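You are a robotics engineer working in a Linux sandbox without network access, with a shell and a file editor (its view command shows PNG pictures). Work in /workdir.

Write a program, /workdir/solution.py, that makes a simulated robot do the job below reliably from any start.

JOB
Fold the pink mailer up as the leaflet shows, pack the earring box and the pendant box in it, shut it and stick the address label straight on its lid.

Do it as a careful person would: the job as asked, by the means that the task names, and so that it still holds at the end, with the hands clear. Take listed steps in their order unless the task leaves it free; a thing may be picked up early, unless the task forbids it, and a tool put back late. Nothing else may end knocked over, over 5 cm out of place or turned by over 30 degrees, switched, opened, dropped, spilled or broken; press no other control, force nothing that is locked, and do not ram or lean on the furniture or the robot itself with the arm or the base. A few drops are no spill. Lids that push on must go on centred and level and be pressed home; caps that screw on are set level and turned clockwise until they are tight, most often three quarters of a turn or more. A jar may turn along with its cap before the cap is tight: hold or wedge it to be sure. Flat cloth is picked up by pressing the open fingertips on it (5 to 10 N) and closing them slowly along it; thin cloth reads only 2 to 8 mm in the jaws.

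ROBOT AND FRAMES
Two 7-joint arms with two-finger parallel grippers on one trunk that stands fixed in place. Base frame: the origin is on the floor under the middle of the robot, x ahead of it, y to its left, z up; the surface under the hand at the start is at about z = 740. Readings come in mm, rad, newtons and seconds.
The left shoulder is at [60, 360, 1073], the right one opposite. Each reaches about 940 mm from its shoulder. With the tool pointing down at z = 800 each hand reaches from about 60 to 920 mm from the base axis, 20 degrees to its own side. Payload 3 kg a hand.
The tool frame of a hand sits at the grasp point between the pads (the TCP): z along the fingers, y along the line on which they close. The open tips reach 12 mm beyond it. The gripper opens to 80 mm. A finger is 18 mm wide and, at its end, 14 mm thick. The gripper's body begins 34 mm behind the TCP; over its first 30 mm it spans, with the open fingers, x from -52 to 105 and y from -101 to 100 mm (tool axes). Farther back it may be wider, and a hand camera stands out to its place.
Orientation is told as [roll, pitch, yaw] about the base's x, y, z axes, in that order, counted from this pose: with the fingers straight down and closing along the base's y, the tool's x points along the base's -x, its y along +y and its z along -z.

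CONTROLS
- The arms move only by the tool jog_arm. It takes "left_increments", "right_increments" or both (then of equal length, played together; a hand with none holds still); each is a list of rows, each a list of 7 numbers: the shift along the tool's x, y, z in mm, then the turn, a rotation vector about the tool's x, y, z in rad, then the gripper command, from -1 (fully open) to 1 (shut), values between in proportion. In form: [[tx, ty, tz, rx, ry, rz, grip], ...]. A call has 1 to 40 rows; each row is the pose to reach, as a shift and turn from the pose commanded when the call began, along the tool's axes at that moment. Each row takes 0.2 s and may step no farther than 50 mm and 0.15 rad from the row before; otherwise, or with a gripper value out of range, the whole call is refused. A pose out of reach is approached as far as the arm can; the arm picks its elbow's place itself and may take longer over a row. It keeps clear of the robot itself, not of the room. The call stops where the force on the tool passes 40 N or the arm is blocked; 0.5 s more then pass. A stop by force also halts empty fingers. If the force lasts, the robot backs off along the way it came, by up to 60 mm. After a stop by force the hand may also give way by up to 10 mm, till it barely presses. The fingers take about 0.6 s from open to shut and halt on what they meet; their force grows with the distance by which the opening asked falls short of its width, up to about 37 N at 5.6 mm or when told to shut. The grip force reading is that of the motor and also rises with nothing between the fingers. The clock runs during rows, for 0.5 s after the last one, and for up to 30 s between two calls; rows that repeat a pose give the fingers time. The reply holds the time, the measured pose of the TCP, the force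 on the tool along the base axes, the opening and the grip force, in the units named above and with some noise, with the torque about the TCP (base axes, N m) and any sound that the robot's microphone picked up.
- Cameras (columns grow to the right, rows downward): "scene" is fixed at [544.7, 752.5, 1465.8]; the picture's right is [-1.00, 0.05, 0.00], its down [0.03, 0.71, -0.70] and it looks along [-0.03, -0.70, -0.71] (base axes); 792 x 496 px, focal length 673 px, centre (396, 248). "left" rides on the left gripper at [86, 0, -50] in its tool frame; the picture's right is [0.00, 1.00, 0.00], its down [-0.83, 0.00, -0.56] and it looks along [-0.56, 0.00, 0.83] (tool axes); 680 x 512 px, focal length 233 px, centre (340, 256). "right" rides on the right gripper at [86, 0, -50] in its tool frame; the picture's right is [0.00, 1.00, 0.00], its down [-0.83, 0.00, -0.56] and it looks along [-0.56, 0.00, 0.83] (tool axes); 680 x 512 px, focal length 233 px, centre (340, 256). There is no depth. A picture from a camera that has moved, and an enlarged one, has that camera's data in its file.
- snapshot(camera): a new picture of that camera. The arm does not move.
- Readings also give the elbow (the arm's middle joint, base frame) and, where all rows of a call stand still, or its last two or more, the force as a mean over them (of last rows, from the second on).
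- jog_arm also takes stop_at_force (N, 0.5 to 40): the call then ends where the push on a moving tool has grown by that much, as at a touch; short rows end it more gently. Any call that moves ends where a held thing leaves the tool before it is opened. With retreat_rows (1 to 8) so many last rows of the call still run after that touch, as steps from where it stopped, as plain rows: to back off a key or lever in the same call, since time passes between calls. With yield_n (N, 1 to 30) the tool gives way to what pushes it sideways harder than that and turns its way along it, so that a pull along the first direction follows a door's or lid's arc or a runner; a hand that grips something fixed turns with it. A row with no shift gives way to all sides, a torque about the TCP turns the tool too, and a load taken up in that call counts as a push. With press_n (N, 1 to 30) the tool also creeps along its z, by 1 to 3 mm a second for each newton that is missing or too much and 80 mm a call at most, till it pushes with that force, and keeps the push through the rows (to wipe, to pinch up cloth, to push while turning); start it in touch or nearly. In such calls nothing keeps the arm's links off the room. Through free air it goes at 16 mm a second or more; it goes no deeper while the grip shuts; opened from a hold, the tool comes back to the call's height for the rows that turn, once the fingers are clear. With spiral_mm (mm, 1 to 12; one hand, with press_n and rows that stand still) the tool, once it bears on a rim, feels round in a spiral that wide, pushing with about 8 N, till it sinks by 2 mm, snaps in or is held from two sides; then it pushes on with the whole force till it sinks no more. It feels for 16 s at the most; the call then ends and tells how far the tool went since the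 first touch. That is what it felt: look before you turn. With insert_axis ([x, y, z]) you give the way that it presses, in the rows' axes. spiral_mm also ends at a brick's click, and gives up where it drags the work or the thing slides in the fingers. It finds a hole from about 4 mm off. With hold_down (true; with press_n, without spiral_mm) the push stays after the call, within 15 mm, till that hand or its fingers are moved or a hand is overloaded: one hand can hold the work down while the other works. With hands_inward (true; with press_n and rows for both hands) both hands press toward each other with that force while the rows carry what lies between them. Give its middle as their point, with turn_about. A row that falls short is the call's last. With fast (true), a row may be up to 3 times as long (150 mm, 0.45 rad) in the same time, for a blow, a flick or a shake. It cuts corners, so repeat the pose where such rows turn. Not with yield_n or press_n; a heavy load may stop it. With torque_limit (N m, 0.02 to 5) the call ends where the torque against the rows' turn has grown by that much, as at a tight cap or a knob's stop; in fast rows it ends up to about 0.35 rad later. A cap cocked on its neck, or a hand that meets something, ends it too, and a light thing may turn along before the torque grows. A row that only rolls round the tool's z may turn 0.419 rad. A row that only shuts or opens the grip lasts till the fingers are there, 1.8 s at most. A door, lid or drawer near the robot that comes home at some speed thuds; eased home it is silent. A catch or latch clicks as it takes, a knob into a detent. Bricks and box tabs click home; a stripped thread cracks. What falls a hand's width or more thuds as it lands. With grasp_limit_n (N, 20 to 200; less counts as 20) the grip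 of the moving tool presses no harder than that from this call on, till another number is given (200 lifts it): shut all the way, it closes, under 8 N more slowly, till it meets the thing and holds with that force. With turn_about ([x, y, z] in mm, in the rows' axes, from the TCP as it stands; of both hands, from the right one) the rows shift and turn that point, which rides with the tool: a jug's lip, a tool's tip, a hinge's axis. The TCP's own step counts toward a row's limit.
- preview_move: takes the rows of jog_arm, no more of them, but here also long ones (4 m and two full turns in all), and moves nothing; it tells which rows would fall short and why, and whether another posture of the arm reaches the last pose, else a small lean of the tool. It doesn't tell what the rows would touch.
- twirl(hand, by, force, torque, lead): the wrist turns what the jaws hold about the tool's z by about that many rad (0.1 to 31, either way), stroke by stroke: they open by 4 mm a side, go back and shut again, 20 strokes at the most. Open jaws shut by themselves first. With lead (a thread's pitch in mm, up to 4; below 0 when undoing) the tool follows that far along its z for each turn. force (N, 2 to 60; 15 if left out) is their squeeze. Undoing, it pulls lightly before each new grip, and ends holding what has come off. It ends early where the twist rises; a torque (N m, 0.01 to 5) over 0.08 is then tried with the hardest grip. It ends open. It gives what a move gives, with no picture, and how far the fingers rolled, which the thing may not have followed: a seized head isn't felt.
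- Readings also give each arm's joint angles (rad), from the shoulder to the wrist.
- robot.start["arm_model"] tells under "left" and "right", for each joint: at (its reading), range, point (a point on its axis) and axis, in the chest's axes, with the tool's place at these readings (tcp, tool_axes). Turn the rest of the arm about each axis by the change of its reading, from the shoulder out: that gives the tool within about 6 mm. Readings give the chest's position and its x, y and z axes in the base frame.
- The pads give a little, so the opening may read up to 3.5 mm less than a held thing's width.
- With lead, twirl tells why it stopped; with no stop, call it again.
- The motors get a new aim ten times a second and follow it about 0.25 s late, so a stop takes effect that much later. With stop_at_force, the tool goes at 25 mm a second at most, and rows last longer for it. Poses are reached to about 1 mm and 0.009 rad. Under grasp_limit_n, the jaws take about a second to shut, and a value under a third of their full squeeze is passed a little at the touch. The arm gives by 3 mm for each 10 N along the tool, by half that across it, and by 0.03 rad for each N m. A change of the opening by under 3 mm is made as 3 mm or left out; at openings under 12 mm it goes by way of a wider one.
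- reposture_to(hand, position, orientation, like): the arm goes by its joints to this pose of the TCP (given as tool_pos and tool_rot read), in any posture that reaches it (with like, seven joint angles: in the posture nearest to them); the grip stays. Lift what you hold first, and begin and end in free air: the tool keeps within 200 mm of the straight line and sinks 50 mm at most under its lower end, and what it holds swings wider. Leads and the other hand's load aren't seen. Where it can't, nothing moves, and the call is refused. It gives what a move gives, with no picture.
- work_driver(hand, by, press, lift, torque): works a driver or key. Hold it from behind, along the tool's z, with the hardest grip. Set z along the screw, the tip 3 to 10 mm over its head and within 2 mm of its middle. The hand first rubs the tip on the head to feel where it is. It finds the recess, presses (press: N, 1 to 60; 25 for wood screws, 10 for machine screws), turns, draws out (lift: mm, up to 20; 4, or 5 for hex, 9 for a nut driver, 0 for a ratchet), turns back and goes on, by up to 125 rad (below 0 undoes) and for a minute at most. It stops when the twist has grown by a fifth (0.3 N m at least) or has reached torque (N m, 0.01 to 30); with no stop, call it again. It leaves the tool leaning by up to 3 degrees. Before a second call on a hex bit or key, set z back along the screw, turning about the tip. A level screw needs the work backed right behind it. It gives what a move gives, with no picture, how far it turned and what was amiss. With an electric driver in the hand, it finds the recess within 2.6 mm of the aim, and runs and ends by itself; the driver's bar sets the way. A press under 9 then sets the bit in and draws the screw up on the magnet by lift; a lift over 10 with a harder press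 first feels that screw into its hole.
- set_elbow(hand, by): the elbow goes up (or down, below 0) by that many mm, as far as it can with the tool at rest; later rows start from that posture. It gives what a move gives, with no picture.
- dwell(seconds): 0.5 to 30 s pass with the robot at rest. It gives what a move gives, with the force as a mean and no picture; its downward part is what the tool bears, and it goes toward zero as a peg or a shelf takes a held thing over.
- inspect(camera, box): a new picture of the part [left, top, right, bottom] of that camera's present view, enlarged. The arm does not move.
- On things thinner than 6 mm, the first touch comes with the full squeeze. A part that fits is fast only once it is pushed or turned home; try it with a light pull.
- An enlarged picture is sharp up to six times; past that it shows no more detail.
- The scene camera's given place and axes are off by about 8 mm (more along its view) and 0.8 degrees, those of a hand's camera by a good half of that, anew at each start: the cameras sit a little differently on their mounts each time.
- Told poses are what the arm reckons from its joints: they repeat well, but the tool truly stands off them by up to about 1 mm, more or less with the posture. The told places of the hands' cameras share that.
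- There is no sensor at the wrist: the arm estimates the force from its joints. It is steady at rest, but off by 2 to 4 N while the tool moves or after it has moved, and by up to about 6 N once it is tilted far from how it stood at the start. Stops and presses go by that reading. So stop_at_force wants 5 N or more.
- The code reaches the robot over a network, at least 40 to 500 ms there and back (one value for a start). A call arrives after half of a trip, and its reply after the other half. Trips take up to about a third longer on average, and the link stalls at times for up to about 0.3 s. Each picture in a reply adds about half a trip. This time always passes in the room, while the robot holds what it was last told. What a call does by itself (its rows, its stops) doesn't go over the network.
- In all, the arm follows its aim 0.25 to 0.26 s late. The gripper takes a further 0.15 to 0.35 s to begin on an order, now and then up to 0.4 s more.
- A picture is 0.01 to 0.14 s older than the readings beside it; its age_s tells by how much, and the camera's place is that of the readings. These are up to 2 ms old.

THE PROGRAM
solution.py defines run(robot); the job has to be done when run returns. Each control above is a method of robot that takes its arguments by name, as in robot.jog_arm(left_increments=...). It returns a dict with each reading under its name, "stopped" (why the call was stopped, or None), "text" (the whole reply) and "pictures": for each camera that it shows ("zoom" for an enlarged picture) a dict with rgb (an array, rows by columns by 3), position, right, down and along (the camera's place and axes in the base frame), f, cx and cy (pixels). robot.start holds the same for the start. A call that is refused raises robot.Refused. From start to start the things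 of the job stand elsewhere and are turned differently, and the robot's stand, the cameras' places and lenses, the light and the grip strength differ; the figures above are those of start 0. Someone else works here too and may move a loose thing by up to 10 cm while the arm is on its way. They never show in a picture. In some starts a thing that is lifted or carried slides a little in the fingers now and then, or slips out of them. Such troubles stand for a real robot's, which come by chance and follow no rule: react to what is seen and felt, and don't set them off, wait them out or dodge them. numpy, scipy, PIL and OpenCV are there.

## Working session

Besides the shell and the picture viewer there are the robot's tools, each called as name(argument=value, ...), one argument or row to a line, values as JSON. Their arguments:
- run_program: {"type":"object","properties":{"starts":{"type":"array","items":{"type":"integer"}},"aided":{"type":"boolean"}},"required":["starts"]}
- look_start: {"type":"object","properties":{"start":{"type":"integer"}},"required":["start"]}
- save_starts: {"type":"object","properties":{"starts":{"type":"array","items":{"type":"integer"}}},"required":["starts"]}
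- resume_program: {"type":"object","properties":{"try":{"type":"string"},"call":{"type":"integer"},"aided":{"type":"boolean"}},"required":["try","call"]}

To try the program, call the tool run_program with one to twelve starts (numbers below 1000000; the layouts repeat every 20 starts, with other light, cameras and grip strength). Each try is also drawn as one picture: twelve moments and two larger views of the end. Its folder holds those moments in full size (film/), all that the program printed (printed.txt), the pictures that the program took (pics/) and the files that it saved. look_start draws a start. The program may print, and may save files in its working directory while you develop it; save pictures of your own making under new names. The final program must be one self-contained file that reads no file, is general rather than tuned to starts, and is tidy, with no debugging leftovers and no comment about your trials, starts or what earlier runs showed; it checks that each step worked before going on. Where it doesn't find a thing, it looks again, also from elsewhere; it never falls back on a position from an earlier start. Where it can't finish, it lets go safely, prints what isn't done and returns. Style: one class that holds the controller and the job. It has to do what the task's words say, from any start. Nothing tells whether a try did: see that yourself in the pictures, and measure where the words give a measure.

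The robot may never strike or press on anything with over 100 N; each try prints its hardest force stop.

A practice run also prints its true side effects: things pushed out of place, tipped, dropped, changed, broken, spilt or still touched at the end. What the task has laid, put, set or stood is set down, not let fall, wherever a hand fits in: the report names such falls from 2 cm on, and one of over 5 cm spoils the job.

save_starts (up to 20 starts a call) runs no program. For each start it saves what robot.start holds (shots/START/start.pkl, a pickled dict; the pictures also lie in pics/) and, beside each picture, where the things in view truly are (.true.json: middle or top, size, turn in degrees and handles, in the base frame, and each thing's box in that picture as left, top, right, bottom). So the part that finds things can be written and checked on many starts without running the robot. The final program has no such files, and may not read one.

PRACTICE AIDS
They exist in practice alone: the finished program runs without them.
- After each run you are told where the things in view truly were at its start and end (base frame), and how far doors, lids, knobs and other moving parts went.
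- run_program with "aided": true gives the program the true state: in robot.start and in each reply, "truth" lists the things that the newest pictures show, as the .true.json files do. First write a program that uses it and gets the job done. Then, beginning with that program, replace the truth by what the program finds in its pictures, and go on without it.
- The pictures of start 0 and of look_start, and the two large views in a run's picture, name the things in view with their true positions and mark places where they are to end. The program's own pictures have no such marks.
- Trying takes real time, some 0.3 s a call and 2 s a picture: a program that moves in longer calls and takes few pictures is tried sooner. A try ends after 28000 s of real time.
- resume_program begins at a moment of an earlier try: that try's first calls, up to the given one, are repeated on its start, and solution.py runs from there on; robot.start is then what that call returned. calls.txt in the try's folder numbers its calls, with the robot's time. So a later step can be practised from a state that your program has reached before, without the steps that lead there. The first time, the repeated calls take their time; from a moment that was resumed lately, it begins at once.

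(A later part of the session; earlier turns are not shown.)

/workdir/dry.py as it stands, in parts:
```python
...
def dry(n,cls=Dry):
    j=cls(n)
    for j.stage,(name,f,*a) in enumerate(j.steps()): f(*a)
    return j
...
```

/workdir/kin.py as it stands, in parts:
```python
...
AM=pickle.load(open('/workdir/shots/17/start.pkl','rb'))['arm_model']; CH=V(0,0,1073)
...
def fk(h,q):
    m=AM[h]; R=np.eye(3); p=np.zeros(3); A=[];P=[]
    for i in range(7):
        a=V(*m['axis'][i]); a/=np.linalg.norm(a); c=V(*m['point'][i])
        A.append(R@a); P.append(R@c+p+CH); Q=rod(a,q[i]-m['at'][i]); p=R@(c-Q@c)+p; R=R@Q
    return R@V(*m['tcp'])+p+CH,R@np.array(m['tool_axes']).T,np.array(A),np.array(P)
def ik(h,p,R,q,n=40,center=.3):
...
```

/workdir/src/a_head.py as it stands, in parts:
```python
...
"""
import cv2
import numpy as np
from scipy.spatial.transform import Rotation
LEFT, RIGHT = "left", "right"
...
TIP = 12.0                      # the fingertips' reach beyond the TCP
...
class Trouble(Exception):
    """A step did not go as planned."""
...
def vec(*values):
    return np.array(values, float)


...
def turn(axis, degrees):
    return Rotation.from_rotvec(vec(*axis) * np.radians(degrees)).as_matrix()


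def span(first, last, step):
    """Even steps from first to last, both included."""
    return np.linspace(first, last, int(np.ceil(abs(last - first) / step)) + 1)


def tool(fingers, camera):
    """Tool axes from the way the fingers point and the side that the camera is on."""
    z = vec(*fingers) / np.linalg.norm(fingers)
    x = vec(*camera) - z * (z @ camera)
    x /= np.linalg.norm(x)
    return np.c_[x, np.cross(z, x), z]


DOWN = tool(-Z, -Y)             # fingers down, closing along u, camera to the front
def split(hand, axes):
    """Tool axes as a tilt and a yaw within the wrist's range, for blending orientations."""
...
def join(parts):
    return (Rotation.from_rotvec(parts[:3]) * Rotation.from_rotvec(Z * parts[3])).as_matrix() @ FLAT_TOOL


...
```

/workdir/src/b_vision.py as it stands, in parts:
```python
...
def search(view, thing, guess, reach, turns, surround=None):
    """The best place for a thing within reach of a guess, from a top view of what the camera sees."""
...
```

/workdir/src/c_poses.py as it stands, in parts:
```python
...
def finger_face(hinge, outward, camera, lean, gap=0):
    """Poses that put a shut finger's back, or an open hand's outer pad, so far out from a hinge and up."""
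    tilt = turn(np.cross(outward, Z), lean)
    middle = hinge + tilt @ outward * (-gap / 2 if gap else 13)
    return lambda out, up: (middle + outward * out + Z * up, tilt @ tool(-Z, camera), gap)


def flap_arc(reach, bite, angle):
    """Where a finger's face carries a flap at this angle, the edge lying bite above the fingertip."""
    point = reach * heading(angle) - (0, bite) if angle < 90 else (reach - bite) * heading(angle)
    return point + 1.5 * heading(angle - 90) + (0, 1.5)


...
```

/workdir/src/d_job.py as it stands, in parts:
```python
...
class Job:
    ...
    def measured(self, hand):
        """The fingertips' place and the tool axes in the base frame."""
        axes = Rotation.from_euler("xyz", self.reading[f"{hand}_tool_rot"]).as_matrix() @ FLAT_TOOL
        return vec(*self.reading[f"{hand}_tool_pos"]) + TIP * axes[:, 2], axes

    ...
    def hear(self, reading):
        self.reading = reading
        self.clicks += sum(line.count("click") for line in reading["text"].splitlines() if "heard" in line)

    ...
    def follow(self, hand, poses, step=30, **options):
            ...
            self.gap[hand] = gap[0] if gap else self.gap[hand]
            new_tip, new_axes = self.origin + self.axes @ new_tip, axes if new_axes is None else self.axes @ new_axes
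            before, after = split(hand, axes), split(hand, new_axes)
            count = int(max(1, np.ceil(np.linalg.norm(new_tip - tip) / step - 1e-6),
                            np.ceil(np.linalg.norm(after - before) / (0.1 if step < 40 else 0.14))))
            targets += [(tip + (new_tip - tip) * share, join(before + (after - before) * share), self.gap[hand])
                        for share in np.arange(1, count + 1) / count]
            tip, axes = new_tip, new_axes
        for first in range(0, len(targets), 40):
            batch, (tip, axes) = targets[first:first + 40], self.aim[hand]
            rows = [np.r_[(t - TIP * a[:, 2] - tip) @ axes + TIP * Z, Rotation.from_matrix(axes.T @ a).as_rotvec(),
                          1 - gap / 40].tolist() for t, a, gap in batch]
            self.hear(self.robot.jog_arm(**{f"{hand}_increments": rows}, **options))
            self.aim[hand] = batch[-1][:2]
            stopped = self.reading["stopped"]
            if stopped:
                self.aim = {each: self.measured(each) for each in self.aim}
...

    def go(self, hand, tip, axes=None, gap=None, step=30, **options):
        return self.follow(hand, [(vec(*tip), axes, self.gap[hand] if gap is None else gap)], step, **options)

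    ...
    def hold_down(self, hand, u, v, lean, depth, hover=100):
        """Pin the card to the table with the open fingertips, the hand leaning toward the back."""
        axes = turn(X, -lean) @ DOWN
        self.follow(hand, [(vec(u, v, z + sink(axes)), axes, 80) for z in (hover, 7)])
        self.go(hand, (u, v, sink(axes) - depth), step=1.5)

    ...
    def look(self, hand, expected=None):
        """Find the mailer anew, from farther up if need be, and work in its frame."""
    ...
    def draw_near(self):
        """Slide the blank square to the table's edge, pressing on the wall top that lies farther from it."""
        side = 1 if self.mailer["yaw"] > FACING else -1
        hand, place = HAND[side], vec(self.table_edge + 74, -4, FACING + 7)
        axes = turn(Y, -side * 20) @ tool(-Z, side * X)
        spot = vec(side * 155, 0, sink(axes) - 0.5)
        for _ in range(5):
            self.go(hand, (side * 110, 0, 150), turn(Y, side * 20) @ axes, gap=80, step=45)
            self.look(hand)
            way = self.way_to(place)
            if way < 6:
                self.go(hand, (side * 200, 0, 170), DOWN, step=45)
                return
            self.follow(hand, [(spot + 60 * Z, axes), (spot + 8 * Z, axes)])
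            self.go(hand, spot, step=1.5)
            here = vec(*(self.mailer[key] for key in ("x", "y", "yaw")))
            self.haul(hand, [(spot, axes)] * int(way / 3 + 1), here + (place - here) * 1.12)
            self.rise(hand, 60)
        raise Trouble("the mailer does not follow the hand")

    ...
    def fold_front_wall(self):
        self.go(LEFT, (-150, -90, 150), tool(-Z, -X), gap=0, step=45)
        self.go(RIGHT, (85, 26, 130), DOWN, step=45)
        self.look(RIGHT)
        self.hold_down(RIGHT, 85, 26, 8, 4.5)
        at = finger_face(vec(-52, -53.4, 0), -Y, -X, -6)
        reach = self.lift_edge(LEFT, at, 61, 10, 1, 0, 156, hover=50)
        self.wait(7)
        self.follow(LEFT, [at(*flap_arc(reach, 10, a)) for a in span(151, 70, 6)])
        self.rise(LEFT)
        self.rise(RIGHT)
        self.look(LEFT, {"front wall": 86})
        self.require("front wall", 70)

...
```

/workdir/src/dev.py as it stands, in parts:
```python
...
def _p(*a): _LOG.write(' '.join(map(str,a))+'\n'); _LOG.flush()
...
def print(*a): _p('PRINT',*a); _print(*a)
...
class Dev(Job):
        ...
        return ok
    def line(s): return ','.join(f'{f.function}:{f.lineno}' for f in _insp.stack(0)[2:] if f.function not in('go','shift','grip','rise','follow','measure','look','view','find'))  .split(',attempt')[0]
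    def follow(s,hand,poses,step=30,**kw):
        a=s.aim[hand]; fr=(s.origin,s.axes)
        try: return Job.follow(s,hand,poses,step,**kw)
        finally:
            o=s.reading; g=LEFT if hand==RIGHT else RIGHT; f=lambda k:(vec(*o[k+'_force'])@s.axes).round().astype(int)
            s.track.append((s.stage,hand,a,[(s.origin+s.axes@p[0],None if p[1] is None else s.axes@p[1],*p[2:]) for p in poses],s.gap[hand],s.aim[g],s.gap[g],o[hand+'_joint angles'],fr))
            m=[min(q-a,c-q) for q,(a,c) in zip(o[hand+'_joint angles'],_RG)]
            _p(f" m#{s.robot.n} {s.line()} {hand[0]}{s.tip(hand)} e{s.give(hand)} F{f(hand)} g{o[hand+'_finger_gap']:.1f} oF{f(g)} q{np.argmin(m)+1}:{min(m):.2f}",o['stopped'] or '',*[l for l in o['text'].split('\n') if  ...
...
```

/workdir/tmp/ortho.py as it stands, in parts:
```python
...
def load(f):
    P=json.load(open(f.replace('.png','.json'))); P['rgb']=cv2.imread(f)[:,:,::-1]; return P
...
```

run_program(
  starts=[0],
  aided=true,
)

```text
start 0: the program ran to its end; ended at 95 s after 51 calls; force stops 0; side effects: order box is still touched; order box front is still touched; order box right side is still touched; picture: runs/059_start0/film.png
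truly, at the start (base frame, mm): pink mailer middle [499.0, -15.0, 741.0], turned -111.0 degrees; earring box middle [484.0, 326.0, 760.0], turned -101.0 degrees; pink mailer inside top [503.0, -16.0, 743.0], turned -111.0 degrees; pendant box middle [592.0, 306.0, 760.0], turned -101.0 degrees; address label middle [504.0, -295.0, 815.0], turned -115.0 degrees; order board middle [543.0, 315.0, 745.0], turned -101.0 degrees; label feeder middle [543.0, -313.0, 777.0], turned -115.0 degrees; pink mailer right inner wall middle [436.0, -185.0, 741.0], turned to 0.0 degrees (shut 90.0, open 0.0); pink mailer right wall top middle [447.0, -153.0, 741.0], turned to 0.0 degrees (shut 90.0, open 0.0); pink mailer right outer wall middle [459.0, -122.0, 741.0], turned to -0.0 degrees (shut 90.0, open 0.0); pink mailer right back ear middle [541.0, -141.0, 741.0], turned to 0.0 degrees (shut 90.0, open 0.0); pink mailer left inner wall middle [563.0, 155.0, 741.0], turned to 0.0 degrees (shut 90.0, open 0.0); pink mailer right front ear middle [385.0, -83.0, 741.0], turned to -0.0 degrees (shut 90.0, open 0.0); pink mailer right lid wing middle [623.0, -162.0, 741.0], turned to 0.0 degrees (shut 90.0, open 0.0); pink mailer left wall top middle [551.0, 124.0, 741.0], turned to 0.0 degrees (shut 90.0, open 0.0); pink mailer back wall middle [579.0, -45.0, 741.0], turned to -0.0 degrees (shut 90.0, open 0.0)
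truly, at the end (base frame, mm): pink mailer middle [431.0, -3.0, 742.0], turned -83.0 degrees; earring box middle [484.0, 326.0, 760.0], turned -101.0 degrees; pink mailer inside top [435.0, -2.0, 743.0], turned -83.0 degrees; pendant box middle [592.0, 306.0, 760.0], turned -101.0 degrees; address label middle [504.0, -295.0, 815.0], turned -115.0 degrees; pink mailer right outer wall middle [445.0, -116.0, 741.0], turned to -0.0 degrees (shut 90.0, open 0.0); pink mailer front wall middle [376.0, -9.0, 772.0], turned to 87.9 degrees (shut 90.0, open 0.0); pink mailer right back ear middle [526.0, -95.0, 742.0], turned to 0.0 degrees (shut 90.0, open 0.0); pink mailer left front ear middle [363.0, 94.0, 771.0], turned to 0.0 degrees (shut 90.0, open 0.0); pink mailer right wall top middle [449.0, -149.0, 741.0], turned to 0.2 degrees (shut 90.0, open 0.0); pink mailer right front ear middle [389.0, -112.0, 771.0], turned to 0.0 degrees (shut 90.0, open 0.0); pink mailer right inner wall middle [453.0, -182.0, 742.0], turned to -0.0 degrees (shut 90.0, open 0.0); pink mailer back wall middle [515.0, 8.0, 741.0], turned to 0.0 degrees (shut 90.0, open 0.0); pink mailer left outer wall middle [417.0, 111.0, 742.0], turned to 0.0 degrees (shut 90.0, open 0.0); pink mailer left wall top middle [413.0, 144.0, 742.0], turned to -0.0 degrees (shut 90.0, open 0.0); pink mailer right lid wing middle [609.0, -76.0, 742.0], turned to 0.0 degrees (shut 90.0, open 0.0)
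truly, parts that move: pink mailer right inner wall turns from 90 (shut) to 0 (open) degrees: 0 at the start, 0 to 0 on the way, -0 at the end; pink mailer right wall top turns from 90 (shut) to 0 (open) degrees: 0 at the start, 0 to 0.2 on the way, 0.2 at the end; pink mailer right outer wall turns from 90 (shut) to 0 (open) degrees: -0 at the start, -0 to -0 on the way, -0 at the end; pink mailer right back ear turns from 90 (shut) to 0 (open) degrees: 0 at the start, 0 to 0 on the way, 0 at the end; pink mailer left inner wall turns from 90 (shut) to 0 (open) degrees: 0 at the start, 0 to 0 on the way, 0 at the end; pink mailer right front ear turns from 90 (shut) to 0 (open) degrees: -0 at the start, -0 to -0 on the way, 0 at the end; pink mailer right lid wing turns from 90 (shut) to 0 (open) degrees: 0 at the start, 0 to 0 on the way, 0 at the end; pink mailer left wall top turns from 90 (shut) to 0 (open) degrees: 0 at the start, 0 to 0.1 on the way, -0 at the end
Could not fold the front wall up: the left hand falls 34 mm short
Not done: fold the front wall up; fold the right front ear in; fold the right back ear in; fold the left front ear in; fold the left back ear in; crease the left wall; raise the back wall and lock the left wall; turn the right back ear in again; lock the right wall; set the mailer square; pack the pendant box; pack the earring box; fold the tuck flap and the right lid wing; fold the left lid wing; shut the lid; stick the label on; press the label down
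```

```bash
cd /workdir; cut -c1-220 runs/059_start0/log.txt | sed 's/  */ /g'
```

```text
=== 0 find the mailer #0 t=0
 m#1 park:623,survey:702 l[-330. 480. 260.] e[ 0.2 -0.3 0.1] F[0 0 0] g80.1 oF[1 0 1] q4:0.48 
 m#2 park:623,survey:702 r[330. 480. 260.] e[ 0.6 -0.4 -0.4] F[0 0 0] g80.1 oF[-1 0 0] q4:0.48 
 m#5 survey:707 l[-70. 450. 250.] e[ 0.3 -0.4 0. ] F[-3 -1 1] g80.1 oF[0 0 0] q4:0.67 
 m#8 survey:713 l[-130. 560. 230.] e[-0.1 -0.2 0. ] F[ 0 -1 2] g80.1 oF[0 0 0] q4:0.87 
 m#11 survey:713 l[ 40. 520. 230.] e[ 0. 0.3 -0.9] F[-2 0 0] g80.1 oF[-1 1 0] q7:0.36 
 m#14 park:623,survey:715 l[-330. 480. 260.] e[ 0.3 -0.2 -0.2] F[1 0 2] g80.1 oF[ 0 -1 -1] q4:0.47 
 m#17 survey:707 r[ 70. 450. 250.] e[-0.3 -0.2 -0.9] F[ 0 -1 1] g80.1 oF[0 0 1] q4:0.67 
 m#20 survey:713 r[130. 560. 230.] e[ 0.4 -0.6 -0.1] F[ 0 -1 0] g80.1 oF[0 0 1] q4:0.87 
 m#23 survey:713 r[-40. 520. 230.] e[ 0.1 -0.7 -0.2] F[0 1 0] g80.1 oF[0 0 2] q7:0.38 
 m#26 park:623,survey:715 r[330. 480. 260.] e[-0.6 0.2 0. ] F[-1 -1 1] g80.1 oF[-1 0 2] q4:0.48 
=== 1 draw the mailer near #26 t=43
 m#27 draw_near:761 l[-110. -0. 150.] e[ 0.4 -0.3 -0.1] F[-1 -2 3] g80.1 oF[0 0 1] q4:0.82 
 L#29 draw_near:762 l sh0.93 (498.9,-14.9,-110.6)±0.1 err[-0.1 0.1 0.4] tilt0
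 m#30 draw_near:767 l[-155. -0. 10.4] e[0. 0.4 0.3] F[-1 -1 1] g80.1 oF[0 1 1] q4:0.90 
 m#31 draw_near:768 l[-155. -0. 2.4] e[0.5 0.2 3.6] F[-3 -6 13] g80.1 oF[0 1 1] q4:0.91 
 m#32 haul:640,draw_near:770 l[-115.2 -161.5 2.4] e[1.4 3.1 3.2] F[-3 3 8] g80.1 oF[0 1 0] q4:0.52 
 m#33 draw_near:771 l[-155. -0. 10.4] e[ 0.1 -0.5 -0.1] F[-2 -1 -1] g80.1 oF[0 1 0] q4:0.51 
 m#34 draw_near:771 l[-155. -0. 60.] e[ 0.3 -0.4 -0.2] F[-1 -1 1] g80.1 oF[1 1 0] q4:0.48 
 m#35 draw_near:761 l[-110. 0. 150.] e[0.4 0.3 0.6] F[-1 0 0] g80.1 oF[1 1 0] q4:0.39 
 L#37 draw_near:762 l sh0.75 (426.0,-4.3,-82.4)±0.2 err[ 0. -0.3 -0.4] tilt0
 m#38 draw_near:765 l[-200. 0. 170.] e[-0.4 0.3 0.1] F[ 1 -1 2] g80.1 oF[1 0 0] q4:0.26 
=== 2 fold the front wall up #38 t=68
 m#39 fold_front_wall:794 l[-150. -90. 150.] e[ 0.3 -0.2 0.5] F[-1 -1 2] g0.0 oF[0 0 0] q4:0.14 
 m#40 fold_front_wall:795 r[ 85. 26. 130.] e[ 0.9 -0.2 -0.3] F[-1 1 2] g80.1 oF[-1 -1 2] q4:0.60 
 L#42 fold_front_wall:796 r sh0.93 (425.9,-4.7,-82.5)±0.1 err[-0.1 -0.7 -0.5] tilt0
 m#43 hold_down:629,fold_front_wall:797 r[85. 26. 8.2] e[ 1.1 -0.2 0.7] F[ 0 -1 2] g80.1 oF[-2 -1 1] q4:0.73 
 m#44 hold_down:630,fold_front_wall:797 r[85. 26. -3.3] e[ 1. -0.5 7.5] F[ 3 -8 20] g79.8 oF[-2 -1 1] q4:0.73 
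 m#45 lift_edge:777,fold_front_wall:799 l[ -52. -133.3 3.6] e[ 0.5 -0.9 0.5] F[-2 -1 3] g0.0 oF[ 3 -8 20] q4:0.37 
 m#46 lift_edge:778,fold_front_wall:799 l[ -52. -133.3 -9.9] e[ 0.5 -0.1 0.3] F[-1 0 2] g0.0 oF[ 4 -8 21] q4:0.39 
 m#47 lift_edge:781,fold_front_wall:799 l[ -52. -126.3 -9.9] e[ 0.2 -0.4 0.7] F[-2 -1 1] g0.0 oF[ 3 -8 21] q4:0.39 
 m#48 lift_edge:789,fold_front_wall:799 l[-50.8 -65.5 52. ] e[0. 0. 0.] F[ 1 -5 1] g0.0 oF[ 1 -1 18] q4:0.44 left hand out of reach, approached as far as the arm can: row 30 (row 30: the arm would meet the other arm; 
PRINT Could not fold the front wall up: the left hand falls 34 mm short
PRINT Not done: fold the front wall up; fold the right front ear in; fold the right back ear in; fold the left front ear in; fold the left back ear in; crease the left wall; raise the back wall and lock the left wall; tu
mounts {'left': array([ 1.2, 1.7, -1.5, -0. , 0.4, 0.5]), 'right': array([ 2.5, -1.2, 0.1, -0.2, -0.5, 0.3])} t=94
```

View /workdir/runs/059_start0/film.png

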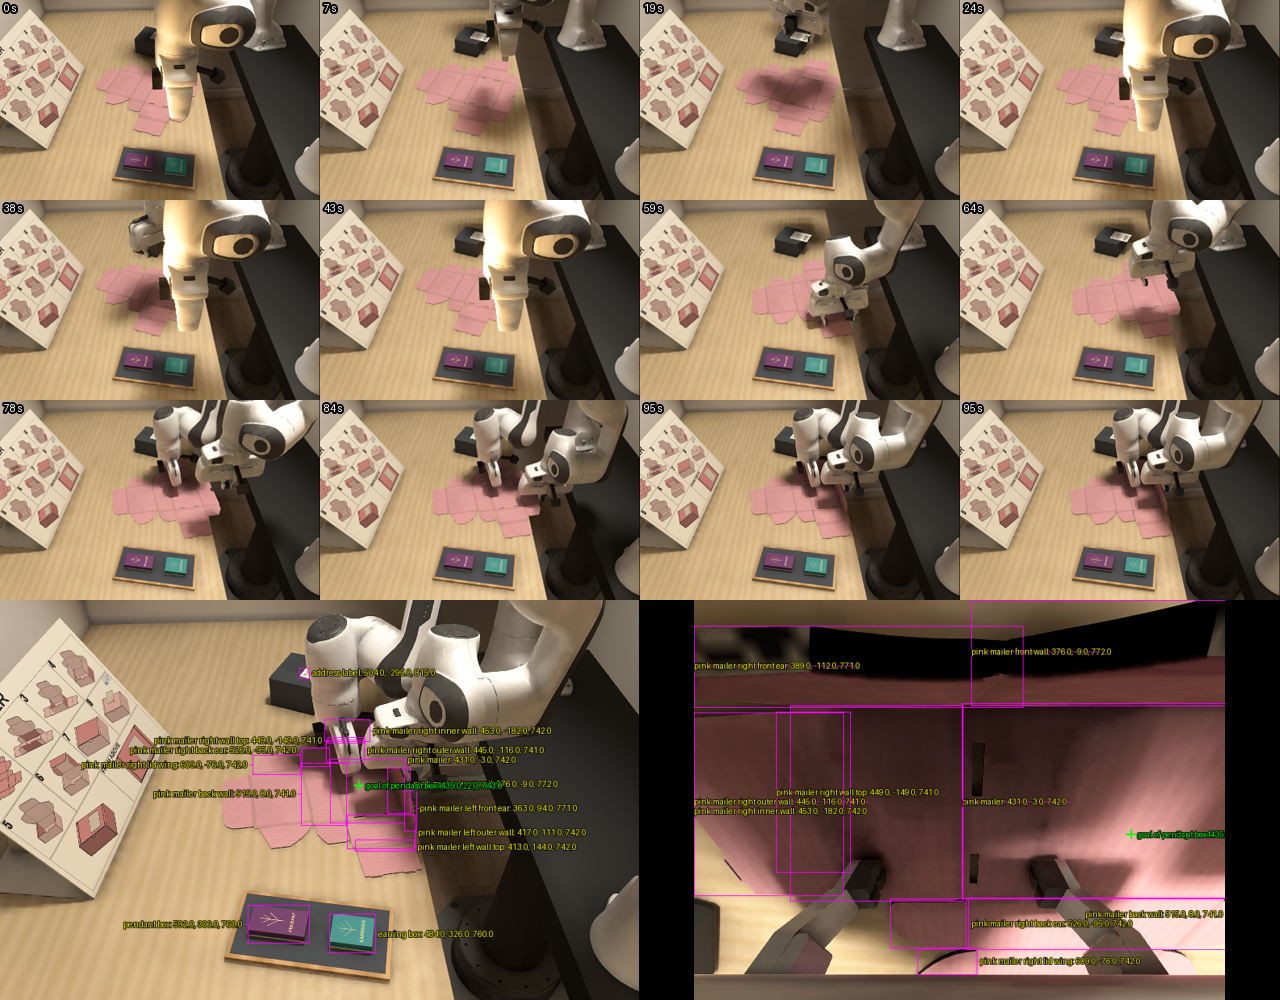

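```bash
cd /workdir; grep "m#48" runs/059_start0/log.txt | cut -c150-900; python3 - <<'E'
import pickle,numpy as np
T=pickle.load(open('runs/059_start0/track.pkl','rb'))
for t in T[-12:]: print(t[1],np.round(t[7],2))
E
ls runs/042_start*/; grep -n -i -A14 "front" runs/042_start17/log.txt | head -40 | cut -c1-220; grep -l "meet the other" runs/*/log.txt
```

```text
 far as the arm can: row 30 (row 30: the arm would meet the other arm; short by 3.0 mm and 0.0 rad)
left [ 0.85  0.38 -0.2   2.53 -0.31  0.52 -0.45]
left [ 0.85  0.23 -0.2   2.56 -0.32  0.65 -0.46]
left [ 0.8  -0.06 -0.15  2.65 -0.02  0.55 -0.73]
left [ 0.59 -0.24 -0.15  2.78 -0.06  0.6   0.63]
left [ 0.91 -0.29 -0.22  2.9  -0.13  0.53 -0.62]
right [0.57 0.15 0.02 2.44 0.   0.55 0.46]
right [0.57 0.49 0.02 2.31 0.11 0.47 0.35]
right [0.57 0.51 0.02 2.31 0.11 0.45 0.35]
left [ 1.13  0.39 -0.19  2.67 -0.44  0.04 -0.06]
left [ 1.14  0.44 -0.21  2.66 -0.44  0.01 -0.05]
left [ 1.12  0.44 -0.2   2.65 -0.44  0.01 -0.06]
left [ 0.56  0.27  0.2   2.6  -0.58  0.24 -0.13]
calls.txt
film
film.png
hist.pkl
log.txt
pics
printed.txt
solution.py
runs/014_start17/log.txt
runs/039_start17/log.txt
runs/053_start17/log.txt
runs/059_start0/log.txt
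```

```bash
cd /workdir; head -30 runs/042_start17/log.txt | cut -c1-250; grep -h "meet the other" runs/039_start17/log.txt runs/053_start17/log.txt | cut -c1-400; tail -22 runs/042_start17/solution.py | cut -c1-200
```

```text
#89 191  l[-149.    83.    80.5] e[0.5 0.1 0.4] F[ 0 -3  2] g0 oF[ 4 -4 20] q0.6  M=[406.0, -7.0, 742.0],-92.0,0 rbe=81 rfe=86
#90 192  l[-149.    83.     5.5] e[0.4 0.2 0.6] F[-1 -3  0] g0 oF[ 5 -3 20] q0.7  M=[406.0, -7.0, 742.0],-92.0,0 rbe=81 rfe=86
#91 193  l[-149.   83.   -0.] e[-0.1  0.6  0.9] F[ 0 -3  3] g0 oF[ 5 -3 19] q0.7  M=[406.0, -7.0, 742.0],-92.0,0 rbe=81 rfe=86
#92 195 catch l[-141.   83.   -0.] e[-2.6  0.1  0.9] F[-7 -2  4] g0 oF[ 5 -3 20] q0.7  M=[406.0, -7.0, 742.0],-92.0,0 rbe=81 rfe=86
edge at 50.56568238823246
#93 198 lift l[-129.8   83.    35.9] e[-0.4  0.   0.1] F[-2  0  1] g0 oF[ 5 -3 19] q0.7  M=[406.0, -7.0, 742.0],-92.0,0 lbe=44 lfe=86 rbe=81 rfe=86
#94 198  l[-129.8   83.    35.9] e[-0.4  0.   0.1] F[-2  0  1] g0 oF[ 5 -3 19] q0.7  M=[406.0, -7.0, 742.0],-92.0,0 lbe=44 lfe=86 rbe=81 rfe=86
#95 200 dwell l[-129.8   83.    35.9] e[-0.5 -0.1  0.1] F[-2  0  1] g0 oF[ 5 -3 20] q0.7  M=[406.0, -7.0, 742.0],-92.0,0 lbe=44 lfe=86 rbe=81 rfe=86
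#96 202  l[-147.6   83.     8.5] e[-0.3 -0.4 -0.5] F[ 1 -1  0] g0 oF[ 4 -3 19] q0.7  M=[406.0, -7.0, 742.0],-92.0,0 lbe=20 rbe=81 rfe=86
#97 202 rest l[-147.6   83.     8.5] e[-0.3 -0.4 -0.5] F[ 1 -1  0] g0 oF[ 4 -3 19] q0.7  M=[406.0, -7.0, 742.0],-92.0,0 lbe=20 rbe=81 rfe=86
#98 208 ear l[-59.5  83.   23. ] e[ 0.2 -0.5 -0. ] F[-2 -2  0] g0 oF[ 5 -3 20] q0.8  M=[406.0, -7.0, 742.0],-92.0,0 lbe=151 lfe=86 rbe=81 rfe=86
#100 215 dwell l[-59.5  83.   23. ] e[ 0.  -0.5  0.2] F[-2 -2  0] g0 oF[ 5 -3 20] q0.8  M=[406.0, -7.0, 742.0],-92.0,0 lbe=151 lfe=86 rbe=81 rfe=86
#101 218  l[-109.2   83.    38.9] e[0.  0.5 0.4] F[ 1 -3  0] g0 oF[ 5 -3 19] q0.7  M=[406.0, -7.0, 742.0],-92.0,0 lbe=88 lfe=86 rbe=81 rfe=86
#102 219  l[-109.2   83.    46.9] e[ 0.1 -0.3  0.2] F[ 1 -2  0] g0 oF[ 4 -3 19] q0.7  M=[406.0, -7.0, 742.0],-92.0,0 lbe=88 lfe=86 rbe=81 rfe=86
#103 220  l[-109.2   83.   100. ] e[ 0.  -0.3  0.1] F[ 0 -2 -2] g0 oF[ 4 -3 19] q0.7  M=[406.0, -7.0, 742.0],-92.0,0 fw=86 lbe=88 rbe=81 rfe=86
#104 220 free l[-109.2   83.   100. ] e[ 0.  -0.3  0.1] F[ 0 -2 -2] g0 oF[ 4 -3 19] q0.7  M=[406.0, -7.0, 742.0],-92.0,0 lbe=88 lfe=86 rbe=81 rfe=86
#105 221  l[-229.3   -0.    80.5] e[-0.2 -0.4  0.2] F[ 1 -1  3] g0 oF[ 5 -3 20] q0.3  M=[406.0, -7.0, 742.0],-92.0,0 fw=86 rbe=81 rfe=86
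#106 222  l[-229.3   -0.     5.5] e[-0.9 -0.2 -0.2] F[ 2 -2  1] g0 oF[ 4 -3 20] q0.4  M=[406.0, -7.0, 742.0],-92.0,0 fw=86 rbe=81 rfe=86
#107 224  l[-229.3   -0.    -0. ] e[ 0.2 -0.2  0.9] F[2 0 3] g0 oF[ 4 -3 20] q0.4  M=[406.0, -7.0, 742.0],-92.0,0 fw=86 rbe=81 rfe=86
#108 225 catch l[-221.3   -0.    -0. ] e[-2.4 -0.2  0.6] F[-8 -2  6] g0 oF[ 4 -3 19] q0.4  M=[406.0, -7.0, 742.0],-92.0,0 fw=86 rbe=81 rfe=86
edge at 63.409201691045126
#109 230 lift l[-188.4    0.    59.3] e[-0.8 -0.2  0.4] F[-5 -3  2] g0 oF[ 4 -2 19] q0.3  M=[406.0, -7.0, 742.0],-92.0,0 lfe=86 liw=18 lwt=46 rbe=81 rfe=86
#110 234 dwell l[-188.4    0.    59.3] e[-0.9 -0.3  0.4] F[-5 -3  2] g0 oF[ 4 -2 19] q0.3  M=[406.0, -7.0, 742.0],-92.0,0 lfe=86 liw=18 lwt=46 rbe=81 rfe=86
#111 236  l[-233.4   -0.    69.3] e[-0.3 -0.5 -0.1] F[ 4 -1  0] g0 oF[ 5 -2 19] q0.3  M=[406.0, -7.0, 742.0],-92.0,0 fw=86 liw=5 lwt=22 rbe=81 rfe=86
#112 237  l[-233.4   -0.    77.3] e[ 0.4 -0.1 -0.1] F[-1 -2 -2] g0 oF[ 4 -2 19] q0.3  M=[406.0, -7.0, 742.0],-92.0,0 fw=86 liw=5 lwt=22 rbe=81 rfe=86
#113 238  l[-233.4   -0.    90. ] e[-0.1 -0.3 -0.5] F[ 0 -3  0] g0 oF[ 4 -3 19] q0.3  M=[406.0, -7.0, 742.0],-92.0,0 fw=86 liw=5 lwt=22 rbe=81 rfe=86
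#114 238  l[-233.4   -0.    90. ] e[-0.1 -0.3 -0.5] F[ 0 -3  0] g0 oF[ 4 -3 19] q0.3  M=[406.0, -7.0, 742.0],-92.0,0 fw=86 liw=5 lwt=22 rbe=81 rfe=86
#115 240  l[-260.7  -12.    87.7] e[0.1 0.9 0.2] F[ 0 -3  2] g70 oF[ 4 -3 20] q0.1  M=[406.0, -7.0, 742.0],-92.0,0 fw=86 liw=5 lwt=22 rbe=81 rfe=86
#116 241  l[-260.7  -12.    17.7] e[0.5 0.8 0. ] F[ 1 -2  2] g70 oF[ 3 -3 20] q0.3  M=[406.0, -7.0, 742.0],-92.0,0 fw=86 liw=5 lwt=22 rbe=81 rfe=86
#117 242 touch l[-252.7  -12.    17.7] e[-1.8  0.6  0.5] F[-6  0  2] g69 oF[ 4 -2 19] q0.3  M=[406.0, -7.0, 742.0],-92.0,0 fw=86 liw=6 lwt=22 rbe=81 rfe=86
#17 39 lift l[-44.6 -41.2  46.3] e[0. 0. 0.] F[ 2 -4  4] g0 oF[ 1  1 16]  M=[414.0, -6.0, 742.0],-92.0,0 fw=117 left hand out of reach, approached as far as the arm can: row 1 (row 1: the arm would meet the other arm; short by 16.0 mm and 0.0 rad)
left hand out of reach, approached as far as the arm can: row 1 (row 1: the arm would meet the other arm; short by 16.0 mm and 0.0 rad)
#453 696  r[ 63.6 -89.7 214. ] e[0. 0. 0.] F[-2  0  0] g16 oF[-1 -6 15] q0.7  bw=91 fw=89 l=92 liw=95 llw=93 low=90 lwt=84 riw=99 rlw=91 row=90 rwt=80 tf=88 right hand out of reach, approached as far as the arm can: row 5 (row 5: the arm would meet the other arm; short by 13.0 mm and 0.07 rad)
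def st_push(b,sg=-1,lam=24):
    h=HN[sg]; ph1=lambda al: wallpt(al,62)-8*uv(90-lam) if al<90-lam else wallpt(al,54)
    S=lambda po,gap,l: sidepose(sg,po,gap,l)
    p,R,g=S(ph1(50)+V(10,0),80,lam)
    b.go(h,p+V(sg*20,0,70),R,grip=g); b.go(h,p+V(sg*3,0,10)); b.go(h,p,step=4)
    b.path(h,[S(ph1(a),80,lam) for a in np.linspace(48,90,15)],tag='ph1'); b.snap(h); b.log(h)
    K=[(54,80,lam),(54,52,lam),(46,48,lam-5),(36,44,10),(30,34,4),(27,22,0)]
    for k0,k1 in zip(K,K[1:]):
        b.path(h,[S(wallpt(90,r),gap,l) for r,gap,l in np.linspace(k0,k1,6)[1:]],tag=str(k1)); b.snap(h); b.log(h)
def run0(robot):
    b=B(robot)
    st_bear(b,-1); st_curl(b,-1); K,kw=st_hook(b,-1); st_unhook(b,-1,K,kw)
    st_raise(b); retrue(b,L); st_push(b)
    b.go(L,(-79,-8,28),tool((0,0),(0,-1)),grip=G(14),step=2); b.snap(L); b.log(L)
    for z in (22,17):
        b.go(L,(-79,-8,z),step=1,tag='down'); 
    b.path(L,[(b.ctip(L),None)]*3,grip=1,tag='squeeze'); b.snap(L); b.snap(Rr); b.log(L)
    b.path(L,[(b.ctip(L),None)]*3,grip=G(30),tag='open'); up(b,L,150); b.snap(L); b.snap('scene'); b.log(L)

def run(robot):
    try: run0(robot)
    except Abort: pass
```

```bash
cd /workdir; cat > /tmp/k.py <<'E'
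from dry import *
np.set_printoptions(precision=0)
def pts(h,q):
    x,Q,A,P=kin.fk(h,vec(*q)); return x,Q,A,P
for h,q in((LEFT,[1.12,0.44,-0.2,2.65,-0.44,0.01,-0.06]),(LEFT,[0.56,0.27,0.2,2.6,-0.58,0.24,-0.13]),(RIGHT,[0.57,0.51,0.02,2.31,0.11,0.45,0.35])):
    x,Q,A,P=pts(h,q); print(h,'tcp',x); print(np.c_[P,A*100])
E
./k; ls runs/059_start0/film runs/059_start0/pics | tail -32
```

```text
left tcp [291.  30. 742.]
[[  60.  360. 1073.    0.    0. -100.]
 [  60.  360. 1073.   90.   44.    0.]
 [ 119.  239. 1359.  -19.   38.  -90.]
 [ 165.  180. 1324.   80.   59.    8.]
 [ 253.  114.  947.  -10.   -0.   99.]
 [ 253.  114.  947.   98.   19.   10.]
 [ 281.   29.  842.  -10.   -1.   99.]]
left tcp [355.  37. 806.]
[[  60.  360. 1073.    0.    0. -100.]
 [  60.  360. 1073.   53.   85.    0.]
 [ 131.  315. 1378.  -23.   14.  -96.]
 [ 189.  260. 1356.   68.   73.   -5.]
 [ 311.  121. 1010.  -16.   22.   96.]
 [ 311.  121. 1010.   96.   25.   11.]
 [ 344.   36.  905.  -11.   -1.   99.]]
right tcp [463. -87. 754.]
[[  60. -360. 1073.    0.    0.  100.]
 [  60. -360. 1073.  -54.   84.    0.]
 [ 190. -277. 1349.   41.   26.   87.]
 [ 250. -236. 1308.  -55.   83.    1.]
 [ 414. -123.  970.   26.   18.  -95.]
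 [ 414. -123.  970.  -46.   88.    4.]
 [ 476.  -84.  853.  -14.   -2.  -99.]]
000_right.json
000_right.png
000_scene.json
000_scene.png
004_left.json
004_left.png
008_left.json
008_left.png
012_left.json
012_left.png
016_left.json
016_left.png
020_right.json
020_right.png
023_right.json
023_right.png
027_right.json
027_right.png
031_right.json
031_right.png
037_left.json
037_left.png
047_left.json
047_left.png
053_right.json
053_right.png
063_left.json
063_left.png
064_right.json
064_right.png
065_scene.json
065_scene.png
```

```bash
cd /workdir; cat >> src/dev.py <<'E'
def pv(s,hand,poses,gap=None):
    tip,axes=s.aim[hand]; rows=[]
    for t,a,*g in poses:
        t=s.origin+s.axes@t; a=axes if a is None else s.axes@a
        rows.append(np.r_[(t-TIP*a[:,2]-tip)@axes+TIP*Z,Rotation.from_matrix(axes.T@a).as_rotvec(),1-(g[0] if g else s.gap[hand])/40].tolist())
    return s.robot.preview_move(**{hand+'_increments':rows})['text']
E
cat > /tmp/x.py <<'E'
def exp(s):
    s.go(LEFT, (-150, -90, 150), tool(-Z, -X), gap=0, step=45)
    s.go(RIGHT, (85, 26, 130), DOWN, step=45)
    s.look(RIGHT)
    s.hold_down(RIGHT, 85, 26, 8, 4.5)
    at = finger_face(vec(-52, -53.4, 0), -Y, -X, -6)
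    s.follow(LEFT,[at(67,50),at(67,5)])
    for u,lean in((-52,-6),(-56,-6),(-62,-6),(-68,-6),(-52,0),(-52,-12)):
        at = finger_face(vec(u, -53.4, 0), -Y, -X, lean)
        _p(u,lean,pv(s,LEFT,[at(*flap_arc(61,10,a)) for a in span(10,156,5)])[:420].replace('\n',' '))
    at = finger_face(vec(-120, -53.4, 0), -Y, -X, -6)
    for v,z in((-110,30),(-65,52),(-20,25),(-65,100),(-20,100)):
        _p('side',v,z,pv(s,LEFT,[(vec(-150,-130,z),None),(vec(-150,v,z),None)]+[(vec(u,v,z),None) for u in range(-90,0,3)])[:150].replace('\n',' '))
E
./mk2 x 59_0 2
```

```text
resume 059_start0 call 38
```

resume_program(
  try="059_start0",
  call=38,
  aided=true,
)

```text
start 0: the program ran to its end; ended at 86 s after 18 calls; force stops 0; side effects: order box is still touched; order box right side is still touched; picture: runs/060_start0/film.png
truly, at the start (base frame, mm): pink mailer middle [499.0, -15.0, 741.0], turned -111.0 degrees; earring box middle [484.0, 326.0, 760.0], turned -101.0 degrees; pink mailer inside top [503.0, -16.0, 743.0], turned -111.0 degrees; pendant box middle [592.0, 306.0, 760.0], turned -101.0 degrees; address label middle [504.0, -295.0, 815.0], turned -115.0 degrees; order board middle [543.0, 315.0, 745.0], turned -101.0 degrees; label feeder middle [543.0, -313.0, 777.0], turned -115.0 degrees; pink mailer right inner wall middle [436.0, -185.0, 741.0], turned to 0.0 degrees (shut 90.0, open 0.0); pink mailer right wall top middle [447.0, -153.0, 741.0], turned to 0.0 degrees (shut 90.0, open 0.0); pink mailer right outer wall middle [459.0, -122.0, 741.0], turned to -0.0 degrees (shut 90.0, open 0.0); pink mailer right back ear middle [541.0, -141.0, 741.0], turned to 0.0 degrees (shut 90.0, open 0.0); pink mailer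 left inner wall middle [563.0, 155.0, 741.0], turned to 0.0 degrees (shut 90.0, open 0.0); pink mailer right front ear middle [385.0, -83.0, 741.0], turned to -0.0 degrees (shut 90.0, open 0.0); pink mailer right lid wing middle [623.0, -162.0, 741.0], turned to 0.0 degrees (shut 90.0, open 0.0); pink mailer left wall top middle [551.0, 124.0, 741.0], turned to 0.0 degrees (shut 90.0, open 0.0); pink mailer back wall middle [579.0, -45.0, 741.0], turned to -0.0 degrees (shut 90.0, open 0.0)
truly, at the end (base frame, mm): pink mailer middle [427.0, -4.0, 742.0], turned -82.0 degrees; earring box middle [484.0, 326.0, 760.0], turned -101.0 degrees; pink mailer inside top [431.0, -3.0, 743.0], turned -82.0 degrees; pendant box middle [592.0, 306.0, 760.0], turned -101.0 degrees; address label middle [504.0, -295.0, 815.0], turned -115.0 degrees; pink mailer right outer wall middle [442.0, -117.0, 741.0], turned to -0.0 degrees (shut 90.0, open 0.0); pink mailer right back ear middle [523.0, -96.0, 742.0], turned to 0.0 degrees (shut 90.0, open 0.0); pink mailer right wall top middle [446.0, -151.0, 741.0], turned to 0.1 degrees (shut 90.0, open 0.0); pink mailer front wall middle [343.0, -15.0, 742.0], turned to 0.0 degrees (shut 90.0, open 0.0); pink mailer left front ear middle [330.0, 88.0, 742.0], turned to 0.0 degrees (shut 90.0, open 0.0); pink mailer right inner wall middle [451.0, -183.0, 742.0], turned to -0.0 degrees (shut 90.0, open 0.0); pink mailer back wall middle [511.0, 7.0, 741.0], turned to 0.0 degrees (shut 90.0, open 0.0); pink mailer right front ear middle [358.0, -118.0, 742.0], turned to 0.0 degrees (shut 90.0, open 0.0); pink mailer right lid wing middle [605.0, -75.0, 742.0], turned to 0.0 degrees (shut 90.0, open 0.0); pink mailer left outer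 wall middle [412.0, 109.0, 742.0], turned to 0.0 degrees (shut 90.0, open 0.0); pink mailer lid middle [593.0, 18.0, 741.0], turned to 0.0 degrees (shut 90.0, open 0.0)
truly, parts that move: pink mailer right inner wall turns from 90 (shut) to 0 (open) degrees: 0 at the start, 0 to 0 on the way, -0 at the end; pink mailer right wall top turns from 90 (shut) to 0 (open) degrees: 0 at the start, 0 to 0.1 on the way, 0.1 at the end; pink mailer right outer wall turns from 90 (shut) to 0 (open) degrees: -0 at the start, -0 to -0 on the way, -0 at the end; pink mailer right back ear turns from 90 (shut) to 0 (open) degrees: 0 at the start, 0 to 0 on the way, 0 at the end; pink mailer left inner wall turns from 90 (shut) to 0 (open) degrees: 0 at the start, 0 to 0 on the way, 0 at the end; pink mailer right front ear turns from 90 (shut) to 0 (open) degrees: -0 at the start, -0 to -0 on the way, 0 at the end; pink mailer right lid wing turns from 90 (shut) to 0 (open) degrees: 0 at the start, 0 to 0 on the way, 0 at the end; pink mailer left wall top turns from 90 (shut) to 0 (open) degrees: 0 at the start, 0 to 0.1 on the way, -0 at the end
```

```bash
cd /workdir; cut -c1-460 runs/060_start0/log.txt | sed 's/  */ /g'
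```

```text
 m#39 exp:1187,run:1177,<module>:75,_run_code:88,_run_module_as_main:203 l[-150. -90. 150.] e[0.2 0.1 0.5] F[-1 -1 2] g0.0 oF[0 0 0] q4:0.14 
 m#40 exp:1188,run:1177,<module>:75,_run_code:88,_run_module_as_main:203 r[ 85. 26. 130.] e[ 0.6 -0.3 -0.2] F[-1 1 2] g80.1 oF[-1 -1 2] q4:0.60 
 L#42 exp:1189,run:1177,<module>:75,_run_code:88,_run_module_as_main:203 r sh0.93 (425.8,-5.0,-82.4)±0.1 err[-0.2 -1. -0.4] tilt0
 m#43 hold_down:629,exp:1190,run:1177,<module>:75,_run_code:88,_run_module_as_main:203 r[85. 26. 8.2] e[-0.1 -0.2 0.2] F[ 1 -1 1] g80.1 oF[-2 -1 2] q4:0.73 
 m#44 hold_down:630,exp:1190,run:1177,<module>:75,_run_code:88,_run_module_as_main:203 r[85. 26. -3.3] e[-0.3 0.1 7.6] F[ 4 -7 20] g80.1 oF[-2 -1 2] q4:0.73 
 m#45 exp:1192,run:1177,<module>:75,_run_code:88,_run_module_as_main:203 l[ -52. -133.3 3.6] e[-0.1 -0.6 0.5] F[-2 -2 3] g0.0 oF[ 2 -7 20] q4:0.37 
-52 -6 left hand would fall short: row 18, 19, 20, 21, 22, 23, 24, 25, 26, 27, 28, 29, 30, 31 (row 18: the arm would meet the other arm; short by 5.0 mm and 0.0 rad; no clear posture reaches the last pose from here; it does with the tool turned by [-0.035, 0.262, 0.0] rad about the base axes)
-56 -6 left hand would fall short: row 23, 24, 25, 26, 27, 28, 29, 30, 31 (row 23: the arm would meet the other arm; short by 3.0 mm and 0.0 rad; no clear posture reaches the last pose from here; it does with the tool turned by [-0.035, 0.262, 0.0] rad about the base axes)
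-62 -6 every row is in reach
-68 -6 every row is in reach
-52 0 left hand would fall short: row 15, 16, 17, 18, 19, 20, 21, 22, 23, 24, 25, 26, 27, 28, 29, 30, 31 (row 15: the arm would meet the other arm; short by 8.0 mm and 0.0 rad; no clear posture reaches the last pose from here; it does with the tool turned by [-0.035, 0.262, 0.0] rad about the base axes)
-52 -12 left hand would fall short: row 23, 24, 25, 26, 27, 28, 29, 30, 31 (row 23: the arm would meet the other arm; short by 4.0 mm and 0.0 rad; no clear posture reaches the last pose from here; it does with the tool turned by [-0.035, 0.262, 0.0] rad about the base axes)
side -110 30 left hand would fall short: row 26, 27, 28, 29, 30, 31, 32 (row 26: the arm would meet the other arm; short by 4.0 mm and 0.0 rad; no clear posture re
side -65 52 left hand would fall short: row 17, 18, 19, 20, 21, 22, 23, 24, 25, 26, 27, 28, 29, 30, 31, 32 (row 17: the arm would meet the other arm; short by 5.0
side -20 25 left hand would fall short: row 15, 16, 17, 18, 19, 20, 21, 22, 23, 24, 25, 26, 27, 28, 29, 30, 31, 32 (row 15: the arm would meet the other arm; shor
side -65 100 left hand would fall short: row 16, 17, 18, 19, 20, 21, 22, 23, 24, 25, 26, 27, 28, 29, 30, 31, 32 (row 16: the arm would meet the other arm; short by
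side -20 100 left hand would fall short: row 14, 15, 16, 17, 18, 19, 20, 21, 22, 23, 24, 25, 26, 27, 28, 29, 30, 31, 32 (row 14: the arm would meet the other arm; 
mounts {'left': array([ 1.2, 1.7, -1.5, -0. , 0.4, 0.5]), 'right': array([ 2.5, -1.2, 0.1, -0.2, -0.5, 0.3])} t=83
```

```bash
cd /workdir; cat >> dry.py <<'E'
def links(h,q):
    x,Q,A,P=kin.fk(h,q); z=Q[:,2]; top=P[6]-z*((P[6]-P[5])@z)
    f=lambda a,b:a+(b-a)*np.linspace(0,1,8)[:,None]
    ax=A[4]*np.sign(A[4]@(P[4]-P[3]))
    return dict(fore=f(P[4]-ax*384,P[4]),j7=f(top,top+z*107))
def arms(qs):
    a,b=links(LEFT,qs[LEFT]),links(RIGHT,qs[RIGHT])
    return {f'{i}-{k}':np.linalg.norm(a[i][:,None]-b[k][None],axis=2).min() for i in a for k in b}
def guard(j,lim=185):
    q={h:kin.V(*kin.AM[h]['at']) for h in(LEFT,RIGHT)}; out={}
    for stage,where,h,aim,gap,m in j.rec:
        t,a=aim[h]; q[h],e,mg=kin.ik(h,t-12*a[:,2],a,q[h],8)
        if np.linalg.norm(aim[LEFT][0]-aim[RIGHT][0])>400: continue
        for k,d in arms(q).items():
            if d<out.get((stage,k),(lim,))[0]: out[stage,k]=(d,where)
    return ' '.join(f'{k[0]}:{k[1]}={v[0]:.0f}@{v[1].split(":")[1]}' for k,v in out.items())
E
cat > /tmp/k.py <<'E'
from dry import *
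qr=vec(0.57,0.51,0.02,2.31,0.11,0.45,0.35); M=turn(Z,-82.4); O=vec(425.8,-5,740)
A=M@finger_face(vec(0,0,0),-Y,-X,-6)(0,0)[1]
for p in ((-24,-110,30),(-52,-65,52),(-58,-20,25),(-55,-65,100),(-60,-20,100)):
  for q0 in ([1.12,0.44,-0.2,2.65,-0.44,0.01,-0.06],[0.56,0.27,0.2,2.6,-0.58,0.24,-0.13]):
    q,e,_=kin.ik(LEFT,O+M@p-12*A[:,2],A,vec(*q0),20,0); print(p,{k:round(v) for k,v in arms({LEFT:q,RIGHT:qr}).items()})
print(guard(dry(0)))
E
./k
```

```text
(-24, -110, 30) {'fore-fore': 255, 'fore-j7': 280, 'j7-fore': 173, 'j7-j7': 197}
(-24, -110, 30) {'fore-fore': 248, 'fore-j7': 268, 'j7-fore': 173, 'j7-j7': 197}
(-52, -65, 52) {'fore-fore': 268, 'fore-j7': 281, 'j7-fore': 177, 'j7-j7': 184}
(-52, -65, 52) {'fore-fore': 267, 'fore-j7': 276, 'j7-fore': 177, 'j7-j7': 184}
(-58, -20, 25) {'fore-fore': 261, 'fore-j7': 260, 'j7-fore': 174, 'j7-j7': 161}
(-58, -20, 25) {'fore-fore': 262, 'fore-j7': 257, 'j7-fore': 174, 'j7-j7': 161}
(-55, -65, 100) {'fore-fore': 274, 'fore-j7': 298, 'j7-fore': 178, 'j7-j7': 190}
(-55, -65, 100) {'fore-fore': 274, 'fore-j7': 296, 'j7-fore': 178, 'j7-j7': 190}
(-60, -20, 100) {'fore-fore': 267, 'fore-j7': 279, 'j7-fore': 176, 'j7-j7': 168}
(-60, -20, 100) {'fore-fore': 269, 'fore-j7': 278, 'j7-fore': 176, 'j7-j7': 168}
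2:j7-j7=157@789 2:j7-fore=181@789 4:j7-j7=164@840 6:j7-j7=160@840 6:fore-j7=164@840 9:fore-j7=141@943 9:fore-fore=171@943 9:j7-j7=182@941 10:fore-fore=81@884 10:fore-j7=160@865 10:j7-j7=163@865 11:fore-fore=124@931 11:fore-j7=172@958 12:fore-fore=125@986 12:fore-j7=178@986 13:fore-fore=135@986 15:j7-j7=179@999 15:fore-j7=180@999 16:fore-fore=178@1044 17:fore-fore=24@1090 17:fore-j7=111@1078 17:j7-j7=175@1079
```

```bash
cd /workdir; python3 - <<'E'
p='src/d_job.py'; s=open(p).read()
a=s.index("        for first in range(0, len(targets), 40):"); b=s.index("    def go(self")
s=s[:a]+'''        while targets:
            batch, (tip, axes) = targets[:40], self.aim[hand]
            rows = [np.r_[(t - TIP * a[:, 2] - tip) @ axes + TIP * Z, Rotation.from_matrix(axes.T @ a).as_rotvec(),
                          1 - gap / 40].tolist() for t, a, gap in batch]
            self.hear(self.robot.jog_arm(**{f"{hand}_increments": rows}, **options))
            self.aim[hand], done = batch[-1][:2], len(batch)
            stopped, short = self.reading["stopped"], re.search(r"row (\\d+):.*?short by ([\\d.]+) mm", self.reading["text"])
            if stopped:
                self.aim = {each: self.measured(each) for each in self.aim}
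                if "stop_at_force" in options and "force" in stopped:
                    return True
                raise Trouble(f"the {hand} hand was stopped: {stopped}")
            if short:
                self.aim[hand], done = self.measured(hand), int(short[1])
                if float(short[2]) > 12:
                    raise Trouble(f"the {hand} hand falls {short[2]} mm short")
            targets = targets[done:]
        return False

'''+s[b:]
s=s.replace("at = finger_face(vec(-52, -53.4, 0), -Y, -X, -6)","at = finger_face(vec(-63, -54, 0), -Y, -X, -7)")
s=s.replace("self.go(LEFT, (-150, -90, 150), tool(-Z, -X), gap=0, step=45)","self.go(LEFT, (-130, -70, 120), tool(-Z, -X), gap=0, step=45)")
s=s.replace("self.go(hand, (side * 200, 0, 170), DOWN, step=45)","self.go(hand, (side * 160, 0, 140), DOWN, step=45)")
open(p,'w').write(s)
p='src/a_head.py'; s=open(p).read()
s=s.replace("import cv2\n","import re\n\nimport cv2\n")
open(p,'w').write(s)
p='src/dev.py'; s=open(p).read()
s=s.replace(".split(',attempt')[0]",".split(',attempt')[0].split(',run:')[0]")
open(p,'w').write(s)
E
./mk2 59_0 2 19
```

```text
resume 059_start0 call 38
```

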